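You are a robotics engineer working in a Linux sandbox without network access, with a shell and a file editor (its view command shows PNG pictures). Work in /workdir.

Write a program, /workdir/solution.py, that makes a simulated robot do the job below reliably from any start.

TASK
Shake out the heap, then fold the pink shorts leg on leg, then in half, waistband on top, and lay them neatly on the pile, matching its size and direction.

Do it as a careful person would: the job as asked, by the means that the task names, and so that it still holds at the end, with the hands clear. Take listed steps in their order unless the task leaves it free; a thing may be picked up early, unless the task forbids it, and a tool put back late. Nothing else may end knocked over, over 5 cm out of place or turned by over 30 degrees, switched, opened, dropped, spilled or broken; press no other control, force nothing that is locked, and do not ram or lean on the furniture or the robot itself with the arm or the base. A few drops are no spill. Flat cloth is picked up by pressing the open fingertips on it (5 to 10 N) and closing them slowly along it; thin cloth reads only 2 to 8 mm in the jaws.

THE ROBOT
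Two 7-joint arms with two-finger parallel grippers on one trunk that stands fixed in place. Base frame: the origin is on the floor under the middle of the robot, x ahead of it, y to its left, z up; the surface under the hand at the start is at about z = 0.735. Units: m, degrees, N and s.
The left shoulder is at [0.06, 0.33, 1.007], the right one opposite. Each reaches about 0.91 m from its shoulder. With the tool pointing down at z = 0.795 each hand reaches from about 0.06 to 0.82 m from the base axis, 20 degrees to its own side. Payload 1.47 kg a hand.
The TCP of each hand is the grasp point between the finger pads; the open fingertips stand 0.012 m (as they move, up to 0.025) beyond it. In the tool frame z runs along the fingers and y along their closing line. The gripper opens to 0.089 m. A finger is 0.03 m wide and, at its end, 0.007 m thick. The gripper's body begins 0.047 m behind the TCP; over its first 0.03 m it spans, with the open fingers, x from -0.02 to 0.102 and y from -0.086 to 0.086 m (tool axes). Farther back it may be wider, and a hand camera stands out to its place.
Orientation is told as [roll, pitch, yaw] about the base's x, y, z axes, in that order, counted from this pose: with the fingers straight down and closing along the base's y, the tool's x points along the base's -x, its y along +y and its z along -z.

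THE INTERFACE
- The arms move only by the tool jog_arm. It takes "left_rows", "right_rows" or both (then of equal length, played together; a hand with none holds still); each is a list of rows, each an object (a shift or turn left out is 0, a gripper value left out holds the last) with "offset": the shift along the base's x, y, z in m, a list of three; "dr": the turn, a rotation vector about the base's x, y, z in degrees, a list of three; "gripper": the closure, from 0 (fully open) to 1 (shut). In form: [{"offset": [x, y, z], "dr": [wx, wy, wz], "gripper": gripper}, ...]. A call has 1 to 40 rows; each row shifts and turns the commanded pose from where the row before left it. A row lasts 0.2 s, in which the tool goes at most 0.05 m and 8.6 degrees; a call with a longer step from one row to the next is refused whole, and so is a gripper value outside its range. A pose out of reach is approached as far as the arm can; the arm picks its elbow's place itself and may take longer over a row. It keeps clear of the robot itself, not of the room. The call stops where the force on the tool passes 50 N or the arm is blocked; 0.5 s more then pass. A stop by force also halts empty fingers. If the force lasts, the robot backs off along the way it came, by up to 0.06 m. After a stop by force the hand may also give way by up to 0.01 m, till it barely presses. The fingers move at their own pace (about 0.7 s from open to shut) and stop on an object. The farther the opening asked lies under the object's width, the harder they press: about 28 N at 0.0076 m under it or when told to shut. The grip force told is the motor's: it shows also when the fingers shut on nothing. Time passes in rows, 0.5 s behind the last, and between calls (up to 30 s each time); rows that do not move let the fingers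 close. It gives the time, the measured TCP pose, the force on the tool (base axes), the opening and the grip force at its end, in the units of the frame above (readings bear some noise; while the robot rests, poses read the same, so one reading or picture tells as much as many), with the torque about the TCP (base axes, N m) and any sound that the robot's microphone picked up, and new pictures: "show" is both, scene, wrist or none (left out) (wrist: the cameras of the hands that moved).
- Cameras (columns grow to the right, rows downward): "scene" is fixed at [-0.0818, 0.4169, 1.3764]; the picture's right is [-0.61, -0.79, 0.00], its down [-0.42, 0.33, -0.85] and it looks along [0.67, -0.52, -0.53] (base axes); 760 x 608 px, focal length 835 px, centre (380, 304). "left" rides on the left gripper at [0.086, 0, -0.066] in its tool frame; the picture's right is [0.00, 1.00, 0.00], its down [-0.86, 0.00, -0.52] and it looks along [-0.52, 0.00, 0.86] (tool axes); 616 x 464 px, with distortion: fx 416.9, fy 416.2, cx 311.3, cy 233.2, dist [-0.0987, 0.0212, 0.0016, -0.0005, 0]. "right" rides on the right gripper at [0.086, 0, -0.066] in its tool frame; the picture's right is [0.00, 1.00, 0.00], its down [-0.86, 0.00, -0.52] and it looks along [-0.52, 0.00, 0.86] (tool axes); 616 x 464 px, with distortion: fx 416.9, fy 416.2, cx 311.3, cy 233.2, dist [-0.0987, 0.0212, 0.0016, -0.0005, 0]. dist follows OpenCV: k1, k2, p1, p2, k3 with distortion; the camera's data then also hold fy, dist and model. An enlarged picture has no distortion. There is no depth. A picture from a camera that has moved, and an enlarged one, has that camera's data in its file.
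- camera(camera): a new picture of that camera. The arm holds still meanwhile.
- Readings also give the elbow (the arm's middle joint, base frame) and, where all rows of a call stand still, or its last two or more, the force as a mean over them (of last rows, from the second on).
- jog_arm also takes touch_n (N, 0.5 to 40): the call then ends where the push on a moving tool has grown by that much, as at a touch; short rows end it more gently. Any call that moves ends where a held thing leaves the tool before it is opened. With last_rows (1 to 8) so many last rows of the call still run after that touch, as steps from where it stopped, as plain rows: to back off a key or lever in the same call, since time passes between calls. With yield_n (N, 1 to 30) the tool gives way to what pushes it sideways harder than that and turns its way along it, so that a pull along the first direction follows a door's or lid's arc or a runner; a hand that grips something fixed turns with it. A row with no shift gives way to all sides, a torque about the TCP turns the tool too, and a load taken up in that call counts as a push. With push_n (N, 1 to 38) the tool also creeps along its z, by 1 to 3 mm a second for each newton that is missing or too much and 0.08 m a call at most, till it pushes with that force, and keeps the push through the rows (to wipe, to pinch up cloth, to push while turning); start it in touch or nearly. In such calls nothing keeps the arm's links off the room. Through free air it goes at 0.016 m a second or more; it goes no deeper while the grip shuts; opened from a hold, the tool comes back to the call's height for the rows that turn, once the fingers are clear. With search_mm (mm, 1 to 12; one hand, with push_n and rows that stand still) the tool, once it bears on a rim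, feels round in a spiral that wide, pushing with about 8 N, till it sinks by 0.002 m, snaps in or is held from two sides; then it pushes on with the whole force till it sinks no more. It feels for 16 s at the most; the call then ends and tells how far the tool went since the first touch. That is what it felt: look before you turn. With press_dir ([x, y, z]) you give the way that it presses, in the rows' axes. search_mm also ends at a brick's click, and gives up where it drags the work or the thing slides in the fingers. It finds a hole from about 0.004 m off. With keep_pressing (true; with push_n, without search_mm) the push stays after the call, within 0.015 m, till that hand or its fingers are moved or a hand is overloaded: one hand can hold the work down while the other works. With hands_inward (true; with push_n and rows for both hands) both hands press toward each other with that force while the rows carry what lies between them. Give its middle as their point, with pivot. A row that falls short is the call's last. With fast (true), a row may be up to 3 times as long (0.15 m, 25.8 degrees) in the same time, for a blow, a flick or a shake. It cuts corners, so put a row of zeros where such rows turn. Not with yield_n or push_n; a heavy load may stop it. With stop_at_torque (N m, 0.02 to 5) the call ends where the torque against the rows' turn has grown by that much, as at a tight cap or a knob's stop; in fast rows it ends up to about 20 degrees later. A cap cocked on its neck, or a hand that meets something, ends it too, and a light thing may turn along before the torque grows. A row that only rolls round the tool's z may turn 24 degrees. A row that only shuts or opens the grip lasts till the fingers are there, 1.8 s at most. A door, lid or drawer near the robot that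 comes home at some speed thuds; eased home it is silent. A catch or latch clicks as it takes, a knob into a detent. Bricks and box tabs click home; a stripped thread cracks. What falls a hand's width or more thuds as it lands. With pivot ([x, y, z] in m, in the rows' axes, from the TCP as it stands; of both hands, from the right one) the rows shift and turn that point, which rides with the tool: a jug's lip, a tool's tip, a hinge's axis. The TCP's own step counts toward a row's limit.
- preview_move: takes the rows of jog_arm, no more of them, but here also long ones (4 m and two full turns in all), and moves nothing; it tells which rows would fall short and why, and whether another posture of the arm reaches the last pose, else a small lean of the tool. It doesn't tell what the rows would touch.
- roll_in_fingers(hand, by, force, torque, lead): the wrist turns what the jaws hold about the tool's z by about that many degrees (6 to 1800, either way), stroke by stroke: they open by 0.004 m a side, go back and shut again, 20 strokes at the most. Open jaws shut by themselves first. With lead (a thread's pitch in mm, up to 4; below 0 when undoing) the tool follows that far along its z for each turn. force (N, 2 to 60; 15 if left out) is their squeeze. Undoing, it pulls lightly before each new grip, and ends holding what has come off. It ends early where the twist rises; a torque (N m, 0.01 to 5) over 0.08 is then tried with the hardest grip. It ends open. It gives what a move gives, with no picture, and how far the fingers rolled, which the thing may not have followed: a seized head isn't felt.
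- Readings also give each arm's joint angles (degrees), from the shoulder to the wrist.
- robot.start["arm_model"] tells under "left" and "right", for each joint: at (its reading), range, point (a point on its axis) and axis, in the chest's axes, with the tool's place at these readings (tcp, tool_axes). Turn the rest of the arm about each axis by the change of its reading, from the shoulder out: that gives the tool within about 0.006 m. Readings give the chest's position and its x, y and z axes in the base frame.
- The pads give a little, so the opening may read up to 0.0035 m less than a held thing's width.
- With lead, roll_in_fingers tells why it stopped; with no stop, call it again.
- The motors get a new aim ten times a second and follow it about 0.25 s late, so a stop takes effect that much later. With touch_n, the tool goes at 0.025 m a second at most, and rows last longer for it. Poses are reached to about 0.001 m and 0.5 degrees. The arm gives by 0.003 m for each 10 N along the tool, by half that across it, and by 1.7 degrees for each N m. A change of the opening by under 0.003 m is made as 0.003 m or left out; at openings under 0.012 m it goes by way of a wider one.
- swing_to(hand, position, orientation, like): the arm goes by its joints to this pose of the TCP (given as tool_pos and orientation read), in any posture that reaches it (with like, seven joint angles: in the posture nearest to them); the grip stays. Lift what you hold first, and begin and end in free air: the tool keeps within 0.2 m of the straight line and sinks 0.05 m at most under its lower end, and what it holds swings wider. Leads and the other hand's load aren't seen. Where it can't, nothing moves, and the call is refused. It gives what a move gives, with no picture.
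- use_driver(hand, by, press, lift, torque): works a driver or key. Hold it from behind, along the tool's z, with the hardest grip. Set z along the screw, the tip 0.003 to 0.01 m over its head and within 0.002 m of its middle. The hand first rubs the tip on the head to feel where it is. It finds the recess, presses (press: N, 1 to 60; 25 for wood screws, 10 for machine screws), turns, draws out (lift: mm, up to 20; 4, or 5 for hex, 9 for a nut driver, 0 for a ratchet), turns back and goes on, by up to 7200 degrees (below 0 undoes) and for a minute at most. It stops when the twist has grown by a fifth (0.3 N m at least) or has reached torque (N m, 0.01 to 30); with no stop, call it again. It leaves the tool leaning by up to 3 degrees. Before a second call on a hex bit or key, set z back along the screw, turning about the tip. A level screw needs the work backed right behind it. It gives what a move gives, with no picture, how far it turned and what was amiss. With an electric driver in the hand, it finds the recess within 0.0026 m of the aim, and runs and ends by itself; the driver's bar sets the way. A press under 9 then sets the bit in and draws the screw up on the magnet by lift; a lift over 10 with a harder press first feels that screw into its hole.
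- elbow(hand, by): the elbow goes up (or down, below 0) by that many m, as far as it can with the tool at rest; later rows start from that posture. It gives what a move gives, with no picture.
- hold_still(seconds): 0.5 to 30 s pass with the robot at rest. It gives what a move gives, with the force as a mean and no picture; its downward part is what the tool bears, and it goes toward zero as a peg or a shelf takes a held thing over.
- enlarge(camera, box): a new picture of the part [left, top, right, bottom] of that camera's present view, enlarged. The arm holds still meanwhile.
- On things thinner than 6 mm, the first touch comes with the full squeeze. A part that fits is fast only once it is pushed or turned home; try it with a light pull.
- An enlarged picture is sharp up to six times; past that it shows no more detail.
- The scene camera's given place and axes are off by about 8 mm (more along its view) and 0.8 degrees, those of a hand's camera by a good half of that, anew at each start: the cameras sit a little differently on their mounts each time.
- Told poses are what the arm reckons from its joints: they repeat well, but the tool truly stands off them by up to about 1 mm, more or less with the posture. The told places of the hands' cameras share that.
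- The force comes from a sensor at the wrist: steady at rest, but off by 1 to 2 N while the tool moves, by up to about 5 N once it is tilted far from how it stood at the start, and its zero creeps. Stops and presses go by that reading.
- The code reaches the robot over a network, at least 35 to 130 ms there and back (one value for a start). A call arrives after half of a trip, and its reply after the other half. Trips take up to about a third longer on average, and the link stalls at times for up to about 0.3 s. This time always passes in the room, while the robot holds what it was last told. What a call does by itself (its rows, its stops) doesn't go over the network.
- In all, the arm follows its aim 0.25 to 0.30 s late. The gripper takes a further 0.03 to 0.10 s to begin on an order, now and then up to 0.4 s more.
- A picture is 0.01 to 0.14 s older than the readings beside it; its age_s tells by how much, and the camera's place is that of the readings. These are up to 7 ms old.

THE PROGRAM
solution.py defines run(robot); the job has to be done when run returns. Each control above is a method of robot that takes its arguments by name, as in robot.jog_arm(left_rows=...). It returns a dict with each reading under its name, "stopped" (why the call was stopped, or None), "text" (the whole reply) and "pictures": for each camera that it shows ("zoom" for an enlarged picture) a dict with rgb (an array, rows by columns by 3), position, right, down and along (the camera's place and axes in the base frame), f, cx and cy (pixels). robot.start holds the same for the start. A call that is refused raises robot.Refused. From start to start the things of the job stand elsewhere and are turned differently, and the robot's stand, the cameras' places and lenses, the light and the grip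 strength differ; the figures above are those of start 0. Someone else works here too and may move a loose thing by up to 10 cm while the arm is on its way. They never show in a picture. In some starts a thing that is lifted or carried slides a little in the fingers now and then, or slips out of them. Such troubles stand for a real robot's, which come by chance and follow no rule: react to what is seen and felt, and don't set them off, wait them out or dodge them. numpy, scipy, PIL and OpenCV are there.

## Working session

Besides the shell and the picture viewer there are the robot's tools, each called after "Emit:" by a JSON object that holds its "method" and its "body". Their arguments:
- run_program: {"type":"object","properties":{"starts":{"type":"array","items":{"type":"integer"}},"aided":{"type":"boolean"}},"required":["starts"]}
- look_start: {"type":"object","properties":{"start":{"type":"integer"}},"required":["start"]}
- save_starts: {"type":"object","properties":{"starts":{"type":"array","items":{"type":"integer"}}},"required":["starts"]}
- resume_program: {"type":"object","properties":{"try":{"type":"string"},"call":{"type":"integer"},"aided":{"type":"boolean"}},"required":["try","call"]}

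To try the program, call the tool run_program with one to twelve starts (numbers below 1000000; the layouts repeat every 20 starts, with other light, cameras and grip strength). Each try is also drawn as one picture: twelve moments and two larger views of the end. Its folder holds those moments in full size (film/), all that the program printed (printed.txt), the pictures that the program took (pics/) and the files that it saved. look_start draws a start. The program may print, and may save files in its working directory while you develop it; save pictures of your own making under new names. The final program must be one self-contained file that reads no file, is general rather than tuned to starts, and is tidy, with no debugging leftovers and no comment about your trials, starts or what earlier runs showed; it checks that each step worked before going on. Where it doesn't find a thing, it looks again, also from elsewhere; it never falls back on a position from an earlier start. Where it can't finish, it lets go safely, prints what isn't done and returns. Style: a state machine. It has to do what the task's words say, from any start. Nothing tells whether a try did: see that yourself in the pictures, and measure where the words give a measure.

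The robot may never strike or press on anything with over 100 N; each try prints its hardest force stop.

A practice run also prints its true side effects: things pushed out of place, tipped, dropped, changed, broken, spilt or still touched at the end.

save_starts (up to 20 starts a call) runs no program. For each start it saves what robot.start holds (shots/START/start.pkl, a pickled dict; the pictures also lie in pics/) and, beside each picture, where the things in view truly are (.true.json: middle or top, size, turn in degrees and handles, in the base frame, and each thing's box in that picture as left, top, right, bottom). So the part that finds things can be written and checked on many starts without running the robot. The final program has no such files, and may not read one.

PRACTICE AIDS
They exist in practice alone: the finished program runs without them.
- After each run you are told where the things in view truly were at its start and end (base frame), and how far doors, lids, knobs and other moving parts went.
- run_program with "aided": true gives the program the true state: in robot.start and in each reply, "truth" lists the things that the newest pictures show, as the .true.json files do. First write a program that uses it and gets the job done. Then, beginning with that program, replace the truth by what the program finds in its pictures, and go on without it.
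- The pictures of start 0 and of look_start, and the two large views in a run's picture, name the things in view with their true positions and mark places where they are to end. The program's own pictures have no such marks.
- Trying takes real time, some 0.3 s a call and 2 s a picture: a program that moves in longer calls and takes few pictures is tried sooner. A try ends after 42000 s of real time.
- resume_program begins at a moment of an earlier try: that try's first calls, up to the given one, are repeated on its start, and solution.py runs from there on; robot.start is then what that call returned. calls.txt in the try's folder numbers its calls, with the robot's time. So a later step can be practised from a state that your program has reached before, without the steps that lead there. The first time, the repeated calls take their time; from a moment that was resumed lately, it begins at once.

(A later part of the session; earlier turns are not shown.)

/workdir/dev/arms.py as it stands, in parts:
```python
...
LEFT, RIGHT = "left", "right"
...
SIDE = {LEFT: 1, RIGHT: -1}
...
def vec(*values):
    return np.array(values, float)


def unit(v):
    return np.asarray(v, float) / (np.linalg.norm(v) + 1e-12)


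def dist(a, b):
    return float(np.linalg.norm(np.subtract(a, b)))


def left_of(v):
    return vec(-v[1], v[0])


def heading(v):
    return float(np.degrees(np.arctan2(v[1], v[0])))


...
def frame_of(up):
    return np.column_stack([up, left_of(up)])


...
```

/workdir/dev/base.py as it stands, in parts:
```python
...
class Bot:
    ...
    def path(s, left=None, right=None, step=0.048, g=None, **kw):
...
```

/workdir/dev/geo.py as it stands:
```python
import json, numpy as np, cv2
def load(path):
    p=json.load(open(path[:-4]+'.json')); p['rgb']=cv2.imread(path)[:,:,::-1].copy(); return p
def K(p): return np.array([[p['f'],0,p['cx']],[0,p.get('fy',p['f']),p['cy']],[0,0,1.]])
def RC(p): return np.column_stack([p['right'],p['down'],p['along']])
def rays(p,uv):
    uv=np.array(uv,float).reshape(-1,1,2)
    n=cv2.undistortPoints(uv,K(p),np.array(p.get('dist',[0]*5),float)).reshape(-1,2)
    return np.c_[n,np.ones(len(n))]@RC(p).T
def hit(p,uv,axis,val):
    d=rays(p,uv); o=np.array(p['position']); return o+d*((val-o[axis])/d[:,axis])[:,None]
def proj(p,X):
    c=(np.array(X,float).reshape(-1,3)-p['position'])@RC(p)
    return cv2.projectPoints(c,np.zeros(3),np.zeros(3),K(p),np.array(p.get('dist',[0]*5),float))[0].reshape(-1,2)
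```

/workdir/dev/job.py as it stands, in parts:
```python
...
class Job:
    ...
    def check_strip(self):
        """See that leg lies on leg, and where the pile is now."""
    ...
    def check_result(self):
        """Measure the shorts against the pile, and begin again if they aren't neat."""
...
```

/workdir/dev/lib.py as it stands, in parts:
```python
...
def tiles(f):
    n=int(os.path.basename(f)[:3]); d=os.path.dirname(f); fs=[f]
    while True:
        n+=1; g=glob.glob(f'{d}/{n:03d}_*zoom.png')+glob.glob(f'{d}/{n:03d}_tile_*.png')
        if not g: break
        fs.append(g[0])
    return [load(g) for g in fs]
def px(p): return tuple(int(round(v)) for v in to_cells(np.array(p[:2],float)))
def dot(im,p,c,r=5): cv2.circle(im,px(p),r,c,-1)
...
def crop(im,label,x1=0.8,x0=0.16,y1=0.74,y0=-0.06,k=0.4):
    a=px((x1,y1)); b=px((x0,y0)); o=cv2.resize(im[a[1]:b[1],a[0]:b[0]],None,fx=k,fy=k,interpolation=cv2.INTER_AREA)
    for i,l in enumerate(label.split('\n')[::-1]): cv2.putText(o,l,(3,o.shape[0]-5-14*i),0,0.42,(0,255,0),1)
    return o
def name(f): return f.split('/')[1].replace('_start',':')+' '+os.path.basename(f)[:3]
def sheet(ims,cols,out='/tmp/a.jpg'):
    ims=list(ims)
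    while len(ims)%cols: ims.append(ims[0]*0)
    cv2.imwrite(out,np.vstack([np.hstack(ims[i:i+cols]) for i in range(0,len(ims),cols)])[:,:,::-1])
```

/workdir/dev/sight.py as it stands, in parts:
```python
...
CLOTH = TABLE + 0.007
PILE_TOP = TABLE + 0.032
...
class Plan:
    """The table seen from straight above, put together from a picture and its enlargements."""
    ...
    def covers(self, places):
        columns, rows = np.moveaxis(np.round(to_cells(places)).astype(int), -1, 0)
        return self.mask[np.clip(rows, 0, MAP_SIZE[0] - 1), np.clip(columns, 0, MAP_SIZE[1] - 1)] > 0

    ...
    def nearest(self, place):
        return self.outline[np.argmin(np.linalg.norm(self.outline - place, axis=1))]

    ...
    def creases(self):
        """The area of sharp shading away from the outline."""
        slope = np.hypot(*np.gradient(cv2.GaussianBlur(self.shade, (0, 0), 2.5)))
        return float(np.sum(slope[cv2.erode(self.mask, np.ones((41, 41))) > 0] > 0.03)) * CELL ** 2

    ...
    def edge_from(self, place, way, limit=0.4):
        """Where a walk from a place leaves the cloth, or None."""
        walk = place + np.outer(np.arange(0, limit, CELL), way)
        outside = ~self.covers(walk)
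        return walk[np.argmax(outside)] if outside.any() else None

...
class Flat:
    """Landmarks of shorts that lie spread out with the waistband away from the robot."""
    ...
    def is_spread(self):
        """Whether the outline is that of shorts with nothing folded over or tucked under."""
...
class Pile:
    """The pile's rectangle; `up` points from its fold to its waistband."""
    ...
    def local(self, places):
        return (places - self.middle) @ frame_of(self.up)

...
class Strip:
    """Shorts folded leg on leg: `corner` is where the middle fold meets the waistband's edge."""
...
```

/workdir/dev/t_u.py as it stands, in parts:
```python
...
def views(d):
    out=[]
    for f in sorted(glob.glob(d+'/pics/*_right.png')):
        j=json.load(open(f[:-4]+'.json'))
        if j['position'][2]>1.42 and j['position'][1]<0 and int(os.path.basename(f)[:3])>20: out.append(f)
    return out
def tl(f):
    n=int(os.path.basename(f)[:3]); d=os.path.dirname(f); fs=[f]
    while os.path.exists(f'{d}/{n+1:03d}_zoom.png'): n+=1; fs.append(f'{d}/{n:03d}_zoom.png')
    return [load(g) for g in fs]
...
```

View /tmp/last.jpg

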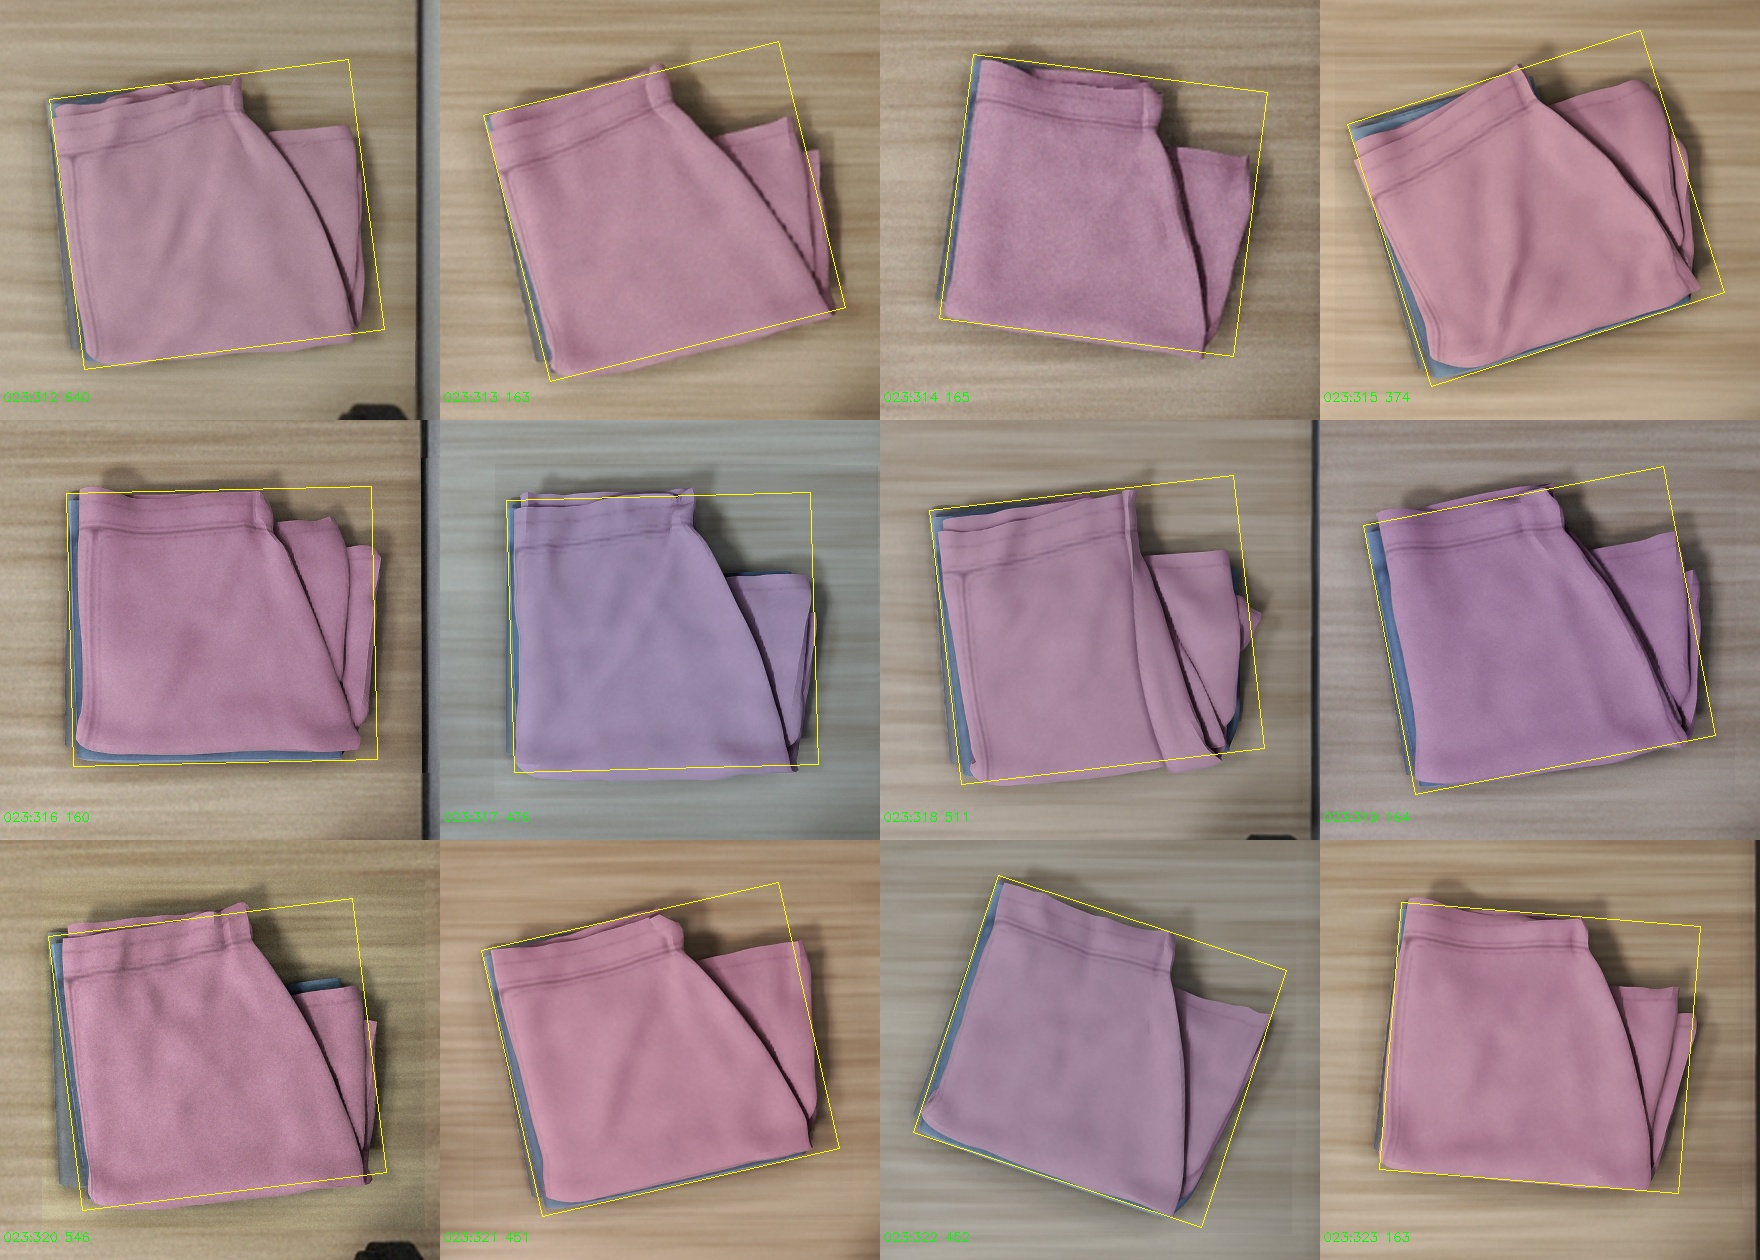

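```bash
cd /workdir; cat dev/lib.py | head -60; ls runs/023_start315/pics | grep png | tr '\n' ' ' | head -c 3000; grep -n "" runs/023_start315/calls.txt | sed -n 85,125p | cut -c1-150
```

```text
import sys,glob,os,json,time; sys.path.insert(0,'/workdir/dev')
from geo import load
exec(open('/workdir/dev/arms.py').read()); exec(open('/workdir/dev/sight.py').read())
def tiles(f):
    n=int(os.path.basename(f)[:3]); d=os.path.dirname(f); fs=[f]
    while True:
        n+=1; g=glob.glob(f'{d}/{n:03d}_*zoom.png')+glob.glob(f'{d}/{n:03d}_tile_*.png')
        if not g: break
        fs.append(g[0])
    return [load(g) for g in fs]
def px(p): return tuple(int(round(v)) for v in to_cells(np.array(p[:2],float)))
def dot(im,p,c,r=5): cv2.circle(im,px(p),r,c,-1)
def seg(im,p,q,c,w=2): cv2.line(im,px(p),px(q),c,w)
def crop(im,label,x1=0.8,x0=0.16,y1=0.74,y0=-0.06,k=0.4):
    a=px((x1,y1)); b=px((x0,y0)); o=cv2.resize(im[a[1]:b[1],a[0]:b[0]],None,fx=k,fy=k,interpolation=cv2.INTER_AREA)
    for i,l in enumerate(label.split('\n')[::-1]): cv2.putText(o,l,(3,o.shape[0]-5-14*i),0,0.42,(0,255,0),1)
    return o
def name(f): return f.split('/')[1].replace('_start',':')+' '+os.path.basename(f)[:3]
def sheet(ims,cols,out='/tmp/a.jpg'):
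    ims=list(ims)
    while len(ims)%cols: ims.append(ims[0]*0)
    cv2.imwrite(out,np.vstack([np.hstack(ims[i:i+cols]) for i in range(0,len(ims),cols)])[:,:,::-1])
000_left.png 000_right.png 000_scene.png 007_left.png 007_right.png 010_left.png 010_right.png 011_zoom.png 012_zoom.png 034_left.png 034_right.png 050_right.png 070_left.png 070_right.png 072_zoom.png 073_zoom.png 074_zoom.png 075_zoom.png 100_left.png 100_right.png 102_zoom.png 103_zoom.png 104_zoom.png 105_zoom.png 126_left.png 126_right.png 135_left.png 135_right.png 136_zoom.png 137_zoom.png 138_zoom.png 139_zoom.png 160_left.png 160_right.png 161_zoom.png 162_zoom.png 163_zoom.png 164_zoom.png 185_left.png 185_right.png 194_left.png 194_right.png 195_zoom.png 196_zoom.png 197_zoom.png 198_zoom.png 218_left.png 218_right.png 219_zoom.png 220_zoom.png 221_zoom.png 222_zoom.png 243_left.png 243_right.png 251_left.png 251_right.png 252_zoom.png 253_zoom.png 254_zoom.png 256_zoom.png 272_right.png 289_left.png 289_right.png 290_zoom.png 291_zoom.png 292_zoom.png 293_zoom.png 316_left.png 316_right.png 317_zoom.png 318_zoom.png 319_zoom.png 320_zoom.png 340_left.png 340_right.png 353_left.png 353_right.png 354_zoom.png 355_zoom.png 374_left.png 374_right.png 375_zoom.png 376_zoom.png 377_zoom.png 378_zoom.png 85:85 119.6 s enlarge
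86:86 119.7 s enlarge
87:87 119.8 s enlarge
88:88 120.2 s preview_move
89:89 121.8 s jog_arm
90:90 121.9 s preview_move
91:91 124.7 s jog_arm
92:92 127.7 s jog_arm
93:93 127.8 s preview_move
94:94 129.6 s jog_arm
95:95 130.9 s jog_arm
96:96 130.9 s preview_move
97:97 132.7 s jog_arm
98:98 132.8 s preview_move
99:99 133.6 s jog_arm
100:100 133.7 s preview_move
101:101 138.3 s jog_arm
102:102 139.6 s jog_arm
103:103 139.7 s preview_move
104:104 141.3 s jog_arm
105:105 141.4 s preview_move
106:106 143.0 s jog_arm
107:107 144.1 s jog_arm
108:108 144.2 s preview_move
109:109 146.6 s jog_arm
110:110 147.6 s jog_arm
111:111 147.7 s preview_move
112:112 148.7 s jog_arm
113:113 148.8 s preview_move
114:114 151.0 s jog_arm
115:115 151.1 s enlarge
116:116 151.2 s enlarge
117:117 151.3 s enlarge
118:118 151.4 s enlarge
119:119 151.8 s preview_move
120:120 152.6 s jog_arm
121:121 153.2 s preview_move
122:122 157.0 s jog_arm
123:123 160.0 s jog_arm
124:124 160.2 s preview_move
125:125 162.6 s jog_arm
```

View /tmp/a.jpg

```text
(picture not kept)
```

```bash
cd /workdir; cat > /tmp/hc.py <<'E'
import sys; sys.path.insert(0,'/workdir/dev')
from lib import *
ims=[]
def im_of(f):
    P=Plan([load(f)],CLOTH); return P,np.clip(P.rgb*min(3,150/np.median(P.rgb[P.mask>0])),0,255).astype(np.uint8)
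def flats(d):
    out=[]
    for f in sorted(glob.glob(d+'/pics/*_left.png')):
        j=json.load(open(f[:-4]+'.json'))
        if j['position'][2]>1.42 and j['position'][1]>0.25:
            try:
                P,_=im_of(f)
                if P.area>0.16 and P.points[:,0].max()>0.66: out.append(f)
            except Setback: pass
    return out
for d in sys.argv[1:]:
    for f in flats(d):
        P,im=im_of(f); F=Flat(P)
        for p in list(F.hem.values())+list(F.waist.values())+[F.crotch]+list(F.inner_hem.values()): dot(im,p,(0,255,0),4)
        ims.append(crop(im,name(f)+(' spread' if F.is_spread() else ''),0.8,0.14,0.72,-0.12,0.5))
sheet(ims,5)
E
python3 /tmp/hc.py runs/023_start312 runs/023_start315
```

```text
(no output)
```

View /tmp/a.jpg

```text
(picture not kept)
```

```bash
cd /workdir; cat > /tmp/hc2.py <<'E'
import sys,pickle; sys.path.insert(0,'/workdir/dev')
from lib import *
from t_u import tl
def flats(d):
    out=[]
    for f in sorted(glob.glob(d+'/pics/*_left.png')):
        j=json.load(open(f[:-4]+'.json'))
        if j['position'][2]>1.42 and j['position'][1]>0.25: out.append(f)
    return out
C=[]
for d in sys.argv[1:]:
    fs=flats(d); pile=Pile(load(sorted(glob.glob(d+'/pics/*_right.png'))[1]))
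    for a,b in zip(fs,fs[1:]):
        try: P=Plan(tl(a),CLOTH); Q=Plan([load(b)],CLOTH)
        except Setback: continue
        if P.area<0.2 or not 0.16<Q.area<0.21: continue
        flat=Flat(P)
        if not flat.is_spread() or int(os.path.basename(b)[:3])-int(os.path.basename(a)[:3])>30: continue
        up=unit(flat.up+unit(flat.top-flat.crotch)); places={}
        for hand,side in SIDE.items():
            seam=unit(flat.waist[hand]-flat.hem[hand])
            edge=P.nearest(flat.hem[hand]+seam*0.02+left_of(seam)*side*0.02)
            width=min(pile.size[1]+0.011,dist(flat.hem[hand],flat.inner_hem[hand])+0.067)
            aside=width-abs((flat.waist[hand]-flat.top)@left_of(up))
            drop=np.sqrt((dist(edge,flat.waist[hand])-0.005)**2-aside**2)
            places[hand]=flat.waist[hand]+left_of(up)*side*aside-up*drop
        inseam=(flat.crotch-(places[LEFT]+places[RIGHT])/2)@up
        gap=flat.crotch-up*(inseam-0.04)+left_of(up)*0.02
        C.append((b,gap,up,flat.crotch))
pickle.dump(C,open('/tmp/hc.pkl','wb')); print(len(C))
E
python3 /tmp/hc2.py runs/021_start* runs/023_start*
cat > /tmp/hc3.py <<'E'
import sys,pickle; sys.path.insert(0,'/workdir/dev')
from lib import *
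ims=[]
for b,gap,up,cr in pickle.load(open('/tmp/hc.pkl','rb')):
    plan=Plan([load(b)],CLOTH); flat=Flat(plan)
    im=np.clip(plan.rgb*min(3,150/np.median(plan.rgb[plan.mask>0])),0,255).astype(np.uint8)
    for p in plan.outline: im[px(p)[::-1]]=(255,255,0)
    seam=unit(flat.waist[LEFT]-gap)
    inward,inside=left_of(seam),gap+left_of(seam)*0.015+seam*0.005
    side=plan.edge_from(inside,-inward,0.06) if plan.covers(inside) else None
    hem=None if side is None else plan.edge_from(side+inward*0.012,-seam,0.07)
    dot(im,gap,(0,0,255),2); dot(im,inside,(0,255,0),2)
    if side is not None: dot(im,side,(0,255,255),2)
    if hem is not None: dot(im,hem,(255,0,0),2); dot(im,hem+seam*0.02-inward*0.012,(255,255,255),2); print(name(b),np.round(1000*(hem-inward*0.012-gap)@frame_of(seam)))
    g=np.round(gap,3)
    ims.append(cv2.resize(crop(im,name(b)+(' FAIL' if hem is None else ''),g[0]+0.13,g[0]-0.07,g[1]+0.1,g[1]-0.1,1),(230,230)))
sheet(ims,8)
E
python3 /tmp/hc3.py | tr '\n' ';'
```

```text
46
021:300 125 [-19. -31.];021:300 268 [-19. -39.];021:301 277 [-24. -41.];021:301 394 [-30. -32.];021:301 597 [-30. -22.];021:302 127 [-25. -27.];021:303 127 [-19. -15.];021:303 311 [-24. -16.];021:304 126 [-34. -29.];021:304 246 [-24. -29.];021:305 148 [-17. -10.];021:306 124 [-12. -33.];021:306 309 [-23. -28.];021:307 158 [-25. -21.];021:308 127 [-29. -29.];021:309 129 [-26. -14.];021:310 151 [-11. -30.];021:310 334 [-20. -21.];021:311 126 [-24. -28.];023:312 382 [-12. -30.];023:312 607 [-19. -29.];023:313 123 [-25. -16.];023:314 125 [-29.  -2.];023:315 340 [-26. -22.];023:316 123 [-19. -29.];023:317 123 [-12. -14.];023:317 442 [-15. -24.];023:318 128 [-29. -31.];023:318 343 [-28. -34.];023:318 477 [-26. -33.];023:319 127 [-31. -15.];023:320 123 [-17. -19.];023:320 292 [-27. -21.];023:320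 512 [-24. -26.];023:321 155 [-22.  -9.];023:321 279 [-25.  -7.];023:321 417 [-12. -25.];023:322 127 [ -9. -12.];023:322 418 [-19. -21.];023:323 126 [-31. -41.];
```

View /tmp/a.jpg

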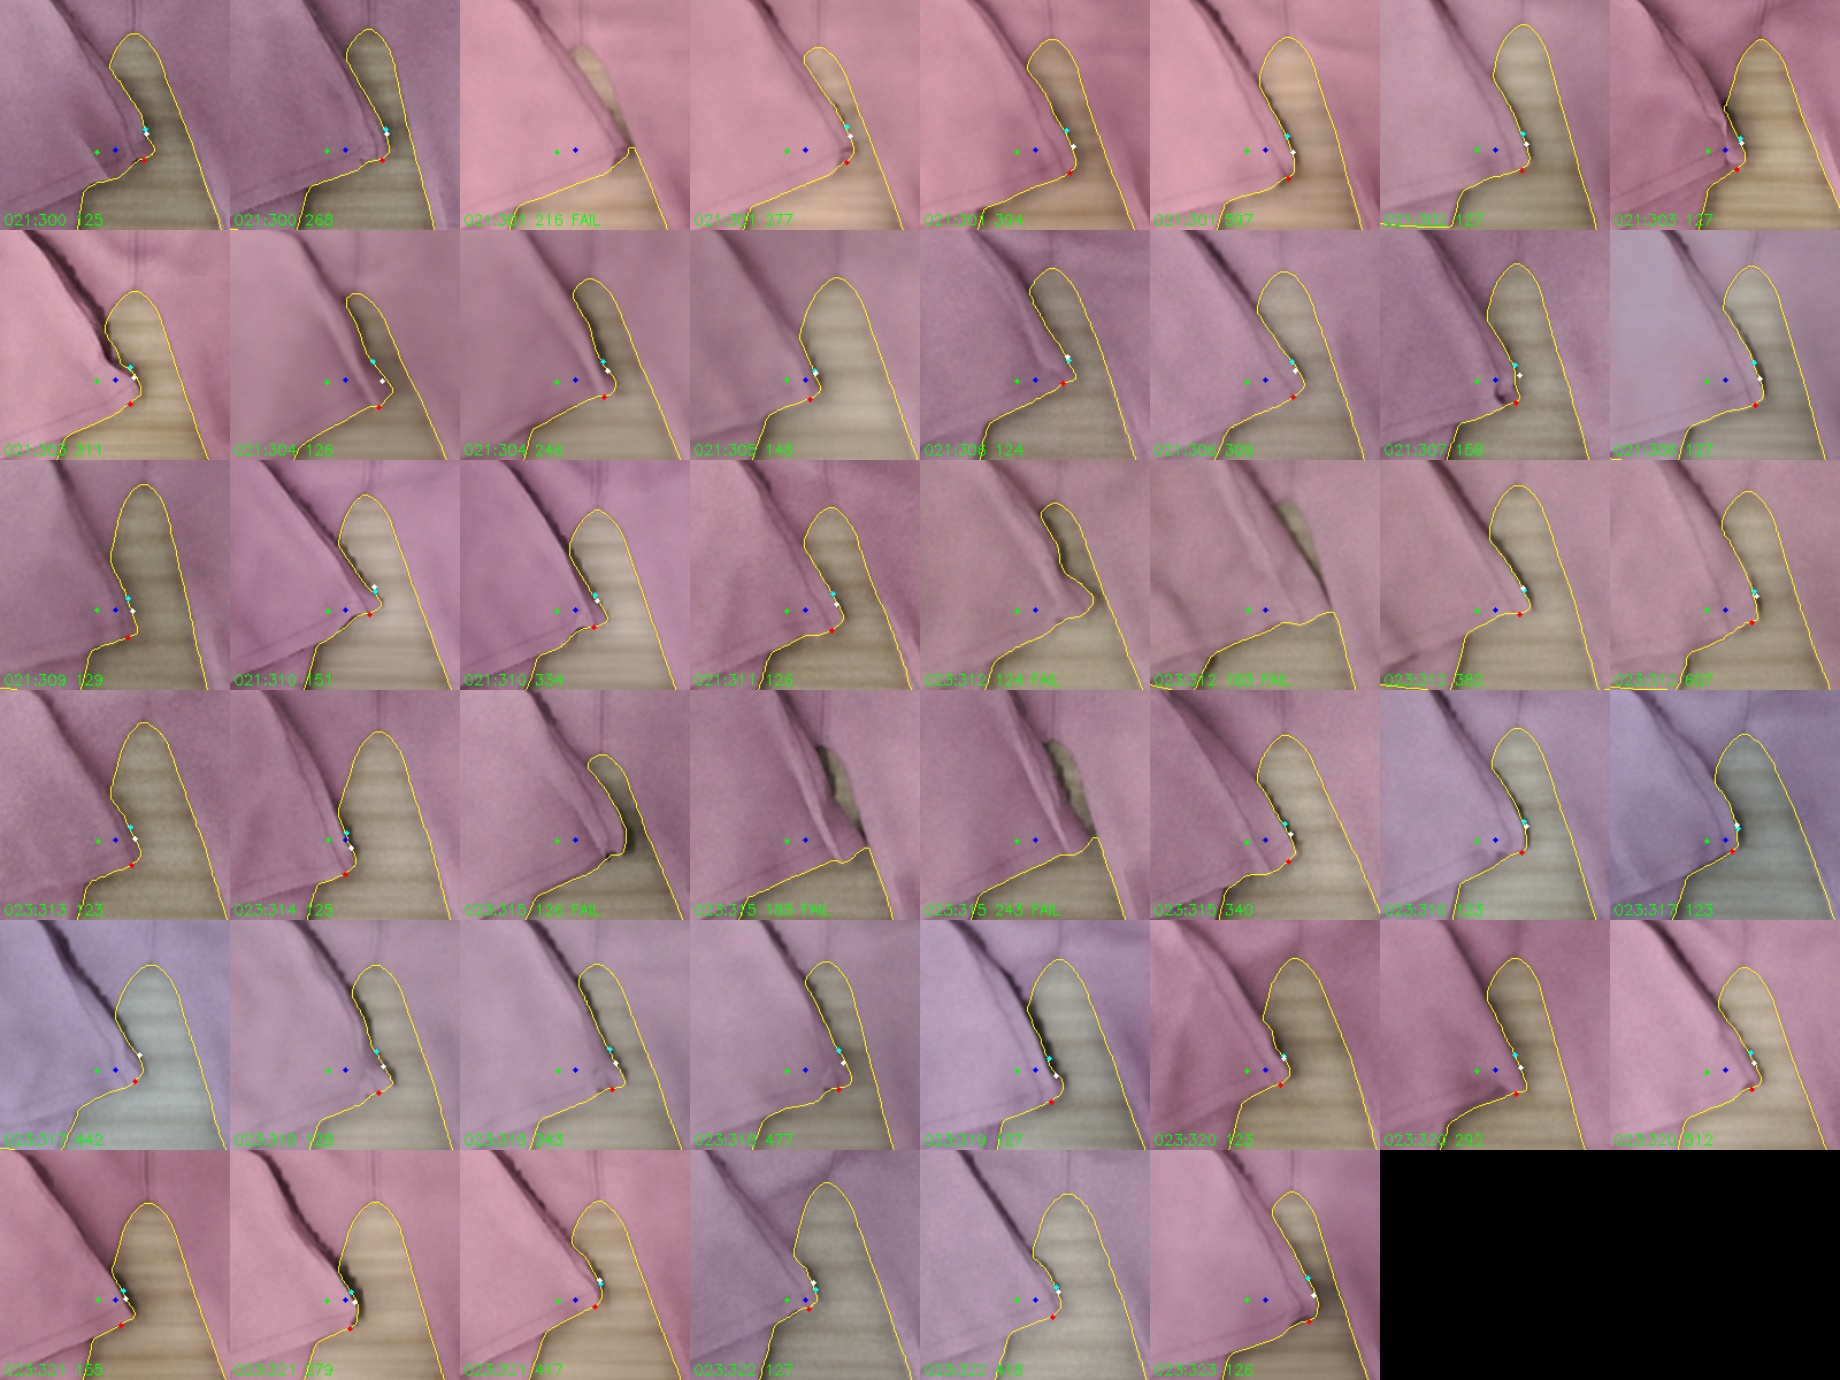

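```bash
cd /workdir; python3 dev/t_u.py strip 7 runs/023_start* >/dev/null; cat > /tmp/cr.py <<'E'
import sys,pickle; sys.path.insert(0,'/workdir/dev')
from t_u import *
R=[]
def meas(tag,ps,pr,run):
    pile=Pile(ps[0]); S=Plan(ps,CLOTH+0.003); t=Strip(S,vec(1,0)); P=Plan(pr,PILE_TOP+0.014); s=pile.local(P.outline); lo,hi=s.min(0),s.max(0)
    if np.ptp(s[:,1])>0.36: return
    R.append(dict(tag=tag,run=run,sc=S.creases()*1000,rc=P.creases()*1000,ln=t.length*1000,dw=1000*(t.width-pile.size[1]),rdd=1000*(hi[0]-lo[0]-pile.size[0]),rdw=1000*(hi[1]-lo[1]-pile.size[1]),
       oN=1000*(-lo[0]-pile.size[0]/2),oF=1000*(hi[0]-pile.size[0]/2),oL=1000*(hi[1]-pile.size[1]/2),oR=1000*(-lo[1]-pile.size[1]/2),skew=t.skew,hd=heading(pile.up),area=S.area*1000,pd=pile.size[0]*1000))
for run in ('020','022'):
  for d in sorted(glob.glob(f'runs/{run}_start*')):
    ss=sorted(glob.glob(d+'/my/*check_strip.view_right.png'))
    for r in sorted(glob.glob(d+'/my/*check_result.view_right.png')):
        meas(name(r),tiles([f for f in ss if f<r][-1]),tiles(r),run)
for d in sorted(glob.glob('runs/02[13-9]_start*')):
    last=None
    for f in views(d):
        ps=tl(f); P=Plan(ps,CLOTH)
        if P.points[:,1].mean()>0: last=ps
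        elif last: meas(name(f),last,ps,d[5:8]); last=None
pickle.dump(R,open('/tmp/cr.pkl','wb'))
for r in sorted(R,key=lambda r:-r['rc'])[:16]: print(r['tag'],'strip %.1f result %.1f'%(r['sc'],r['rc']))
print()
for r in sorted(R,key=lambda r:-r['sc'])[:12]: print(r['tag'],'strip %.1f result %.1f'%(r['sc'],r['rc']))
for run in sorted({r['run'] for r in R}):
    Q=[r for r in R if r['run']==run and abs(r['oL'])<30]; D={k:np.array([r[k] for r in Q]) for k in Q[0] if k not in('tag','run')}
    print(run,len(Q),' '.join('%s %.1f/%.1f'%(k,v.mean(),v.std()) for k,v in D.items()))
    for y in ('rdd','oN','oF','rdw','oL','oR'):
        X=np.c_[np.ones(len(Q)),D['ln']-470,D['dw']-12]; w=np.linalg.lstsq(X,D[y],rcond=None)[0]; print('   ',y,w.round(2),'res %.1f'%np.std(D[y]-X@w))
E
python3 /tmp/cr.py
```

```text
020:51 137 strip 1.3 result 3.9
023:318 511 strip 2.5 result 3.5
021:306 164 strip 0.1 result 3.4
020:41 141 strip 0.6 result 3.2
020:49 163 strip 0.3 result 3.2
023:316 160 strip 0.7 result 3.2
023:319 164 strip 0.0 result 3.1
023:315 374 strip 3.7 result 3.0
022:61 508 strip 0.5 result 2.9
021:311 166 strip 0.0 result 2.8
022:55 141 strip 0.7 result 2.8
021:306 343 strip 0.0 result 2.8
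020:39 138 strip 0.5 result 2.7
020:38 163 strip 0.0 result 2.7
021:301 630 strip 0.0 result 2.6
022:54 137 strip 0.1 result 2.6

022:61 213 strip 5.1 result 2.1
023:315 374 strip 3.7 result 3.0
022:63 245 strip 2.8 result 1.8
023:318 511 strip 2.5 result 3.5
023:320 163 strip 2.2 result 2.1
022:58 138 strip 1.4 result 2.6
020:51 137 strip 1.3 result 3.9
023:320 332 strip 1.3 result 1.9
023:312 640 strip 1.2 result 1.9
023:321 317 strip 1.2 result 2.4
021:308 164 strip 1.0 result 1.9
023:318 170 strip 1.0 result 2.5
020 8 sc 0.4/0.4 rc 2.8/0.5 ln 472.3/6.4 dw 9.8/10.1 rdd 4.9/4.9 rdw 7.5/9.8 oN 1.8/3.5 oF 3.1/4.6 oL 1.3/6.4 oR 6.2/4.6 skew 3.1/1.9 hd 3.4/8.4 area 114.8/2.8 pd 272.3/1.6
    rdd [ 6.18 -0.53  0.02] res 3.5
    oN [ 2.02 -0.11 -0.02] res 3.4
    oF [ 4.17 -0.42  0.04] res 3.6
    rdw [8.97 0.23 0.94] res 3.3
    oL [2.37 0.12 0.64] res 1.0
    oR [6.6  0.11 0.3 ] res 3.5
021 15 sc 0.2/0.3 rc 2.3/0.5 ln 472.1/6.7 dw 10.8/7.5 rdd 5.0/8.9 rdw 3.4/7.6 oN 3.1/5.1 oF 2.0/7.1 oL -2.7/5.5 oR 6.0/7.8 skew 1.6/2.2 hd 2.0/9.5 area 115.5/2.8 pd 272.0/2.0
    rdd [ 6.45 -0.73 -0.1 ] res 7.5
    oN [ 3.14 -0.06 -0.04] res 5.0
    oF [ 3.3  -0.67 -0.06] res 5.6
    rdw [4.   0.13 0.76] res 5.0
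    oL [-1.22 -0.49  0.35] res 3.5
    oR [5.21 0.62 0.4 ] res 5.9
022 15 sc 0.8/1.3 rc 2.4/0.3 ln 468.5/5.7 dw 16.3/10.3 rdd 8.3/6.5 rdw 13.7/9.6 oN 7.6/6.2 oF 0.8/6.2 oL 7.8/6.5 oR 5.8/7.2 skew 2.2/2.3 hd 6.2/6.9 area 114.6/3.0 pd 271.8/2.8
    rdd [ 7.89 -0.28  0.  ] res 6.3
    oN [7.73 0.14 0.01] res 6.2
    oF [ 0.16 -0.42 -0.01] res 5.7
    rdw [10.47  0.06  0.76] res 5.5
    oL [ 5.1  -0.49  0.47] res 3.9
    oR [5.37 0.55 0.29] res 5.5
023 19 sc 0.9/1.0 rc 2.3/0.6 ln 468.5/5.1 dw 9.1/7.0 rdd 10.8/8.8 rdw 5.6/6.4 oN 5.8/7.7 oF 5.0/4.2 oL -2.2/3.0 oR 7.8/6.7 skew 2.6/2.1 hd 5.1/8.1 area 115.3/2.8 pd 273.2/2.7
    rdd [ 7.81 -0.96 -0.53] res 5.7
    oN [ 3.81 -0.74 -0.3 ] res 6.2
    oF [ 4.   -0.23 -0.23] res 3.7
    rdw [ 6.47 -0.22  0.43] res 5.7
    oL [-2.5   0.02 -0.1 ] res 2.9
    oR [ 8.98 -0.24  0.54] res 5.6
```

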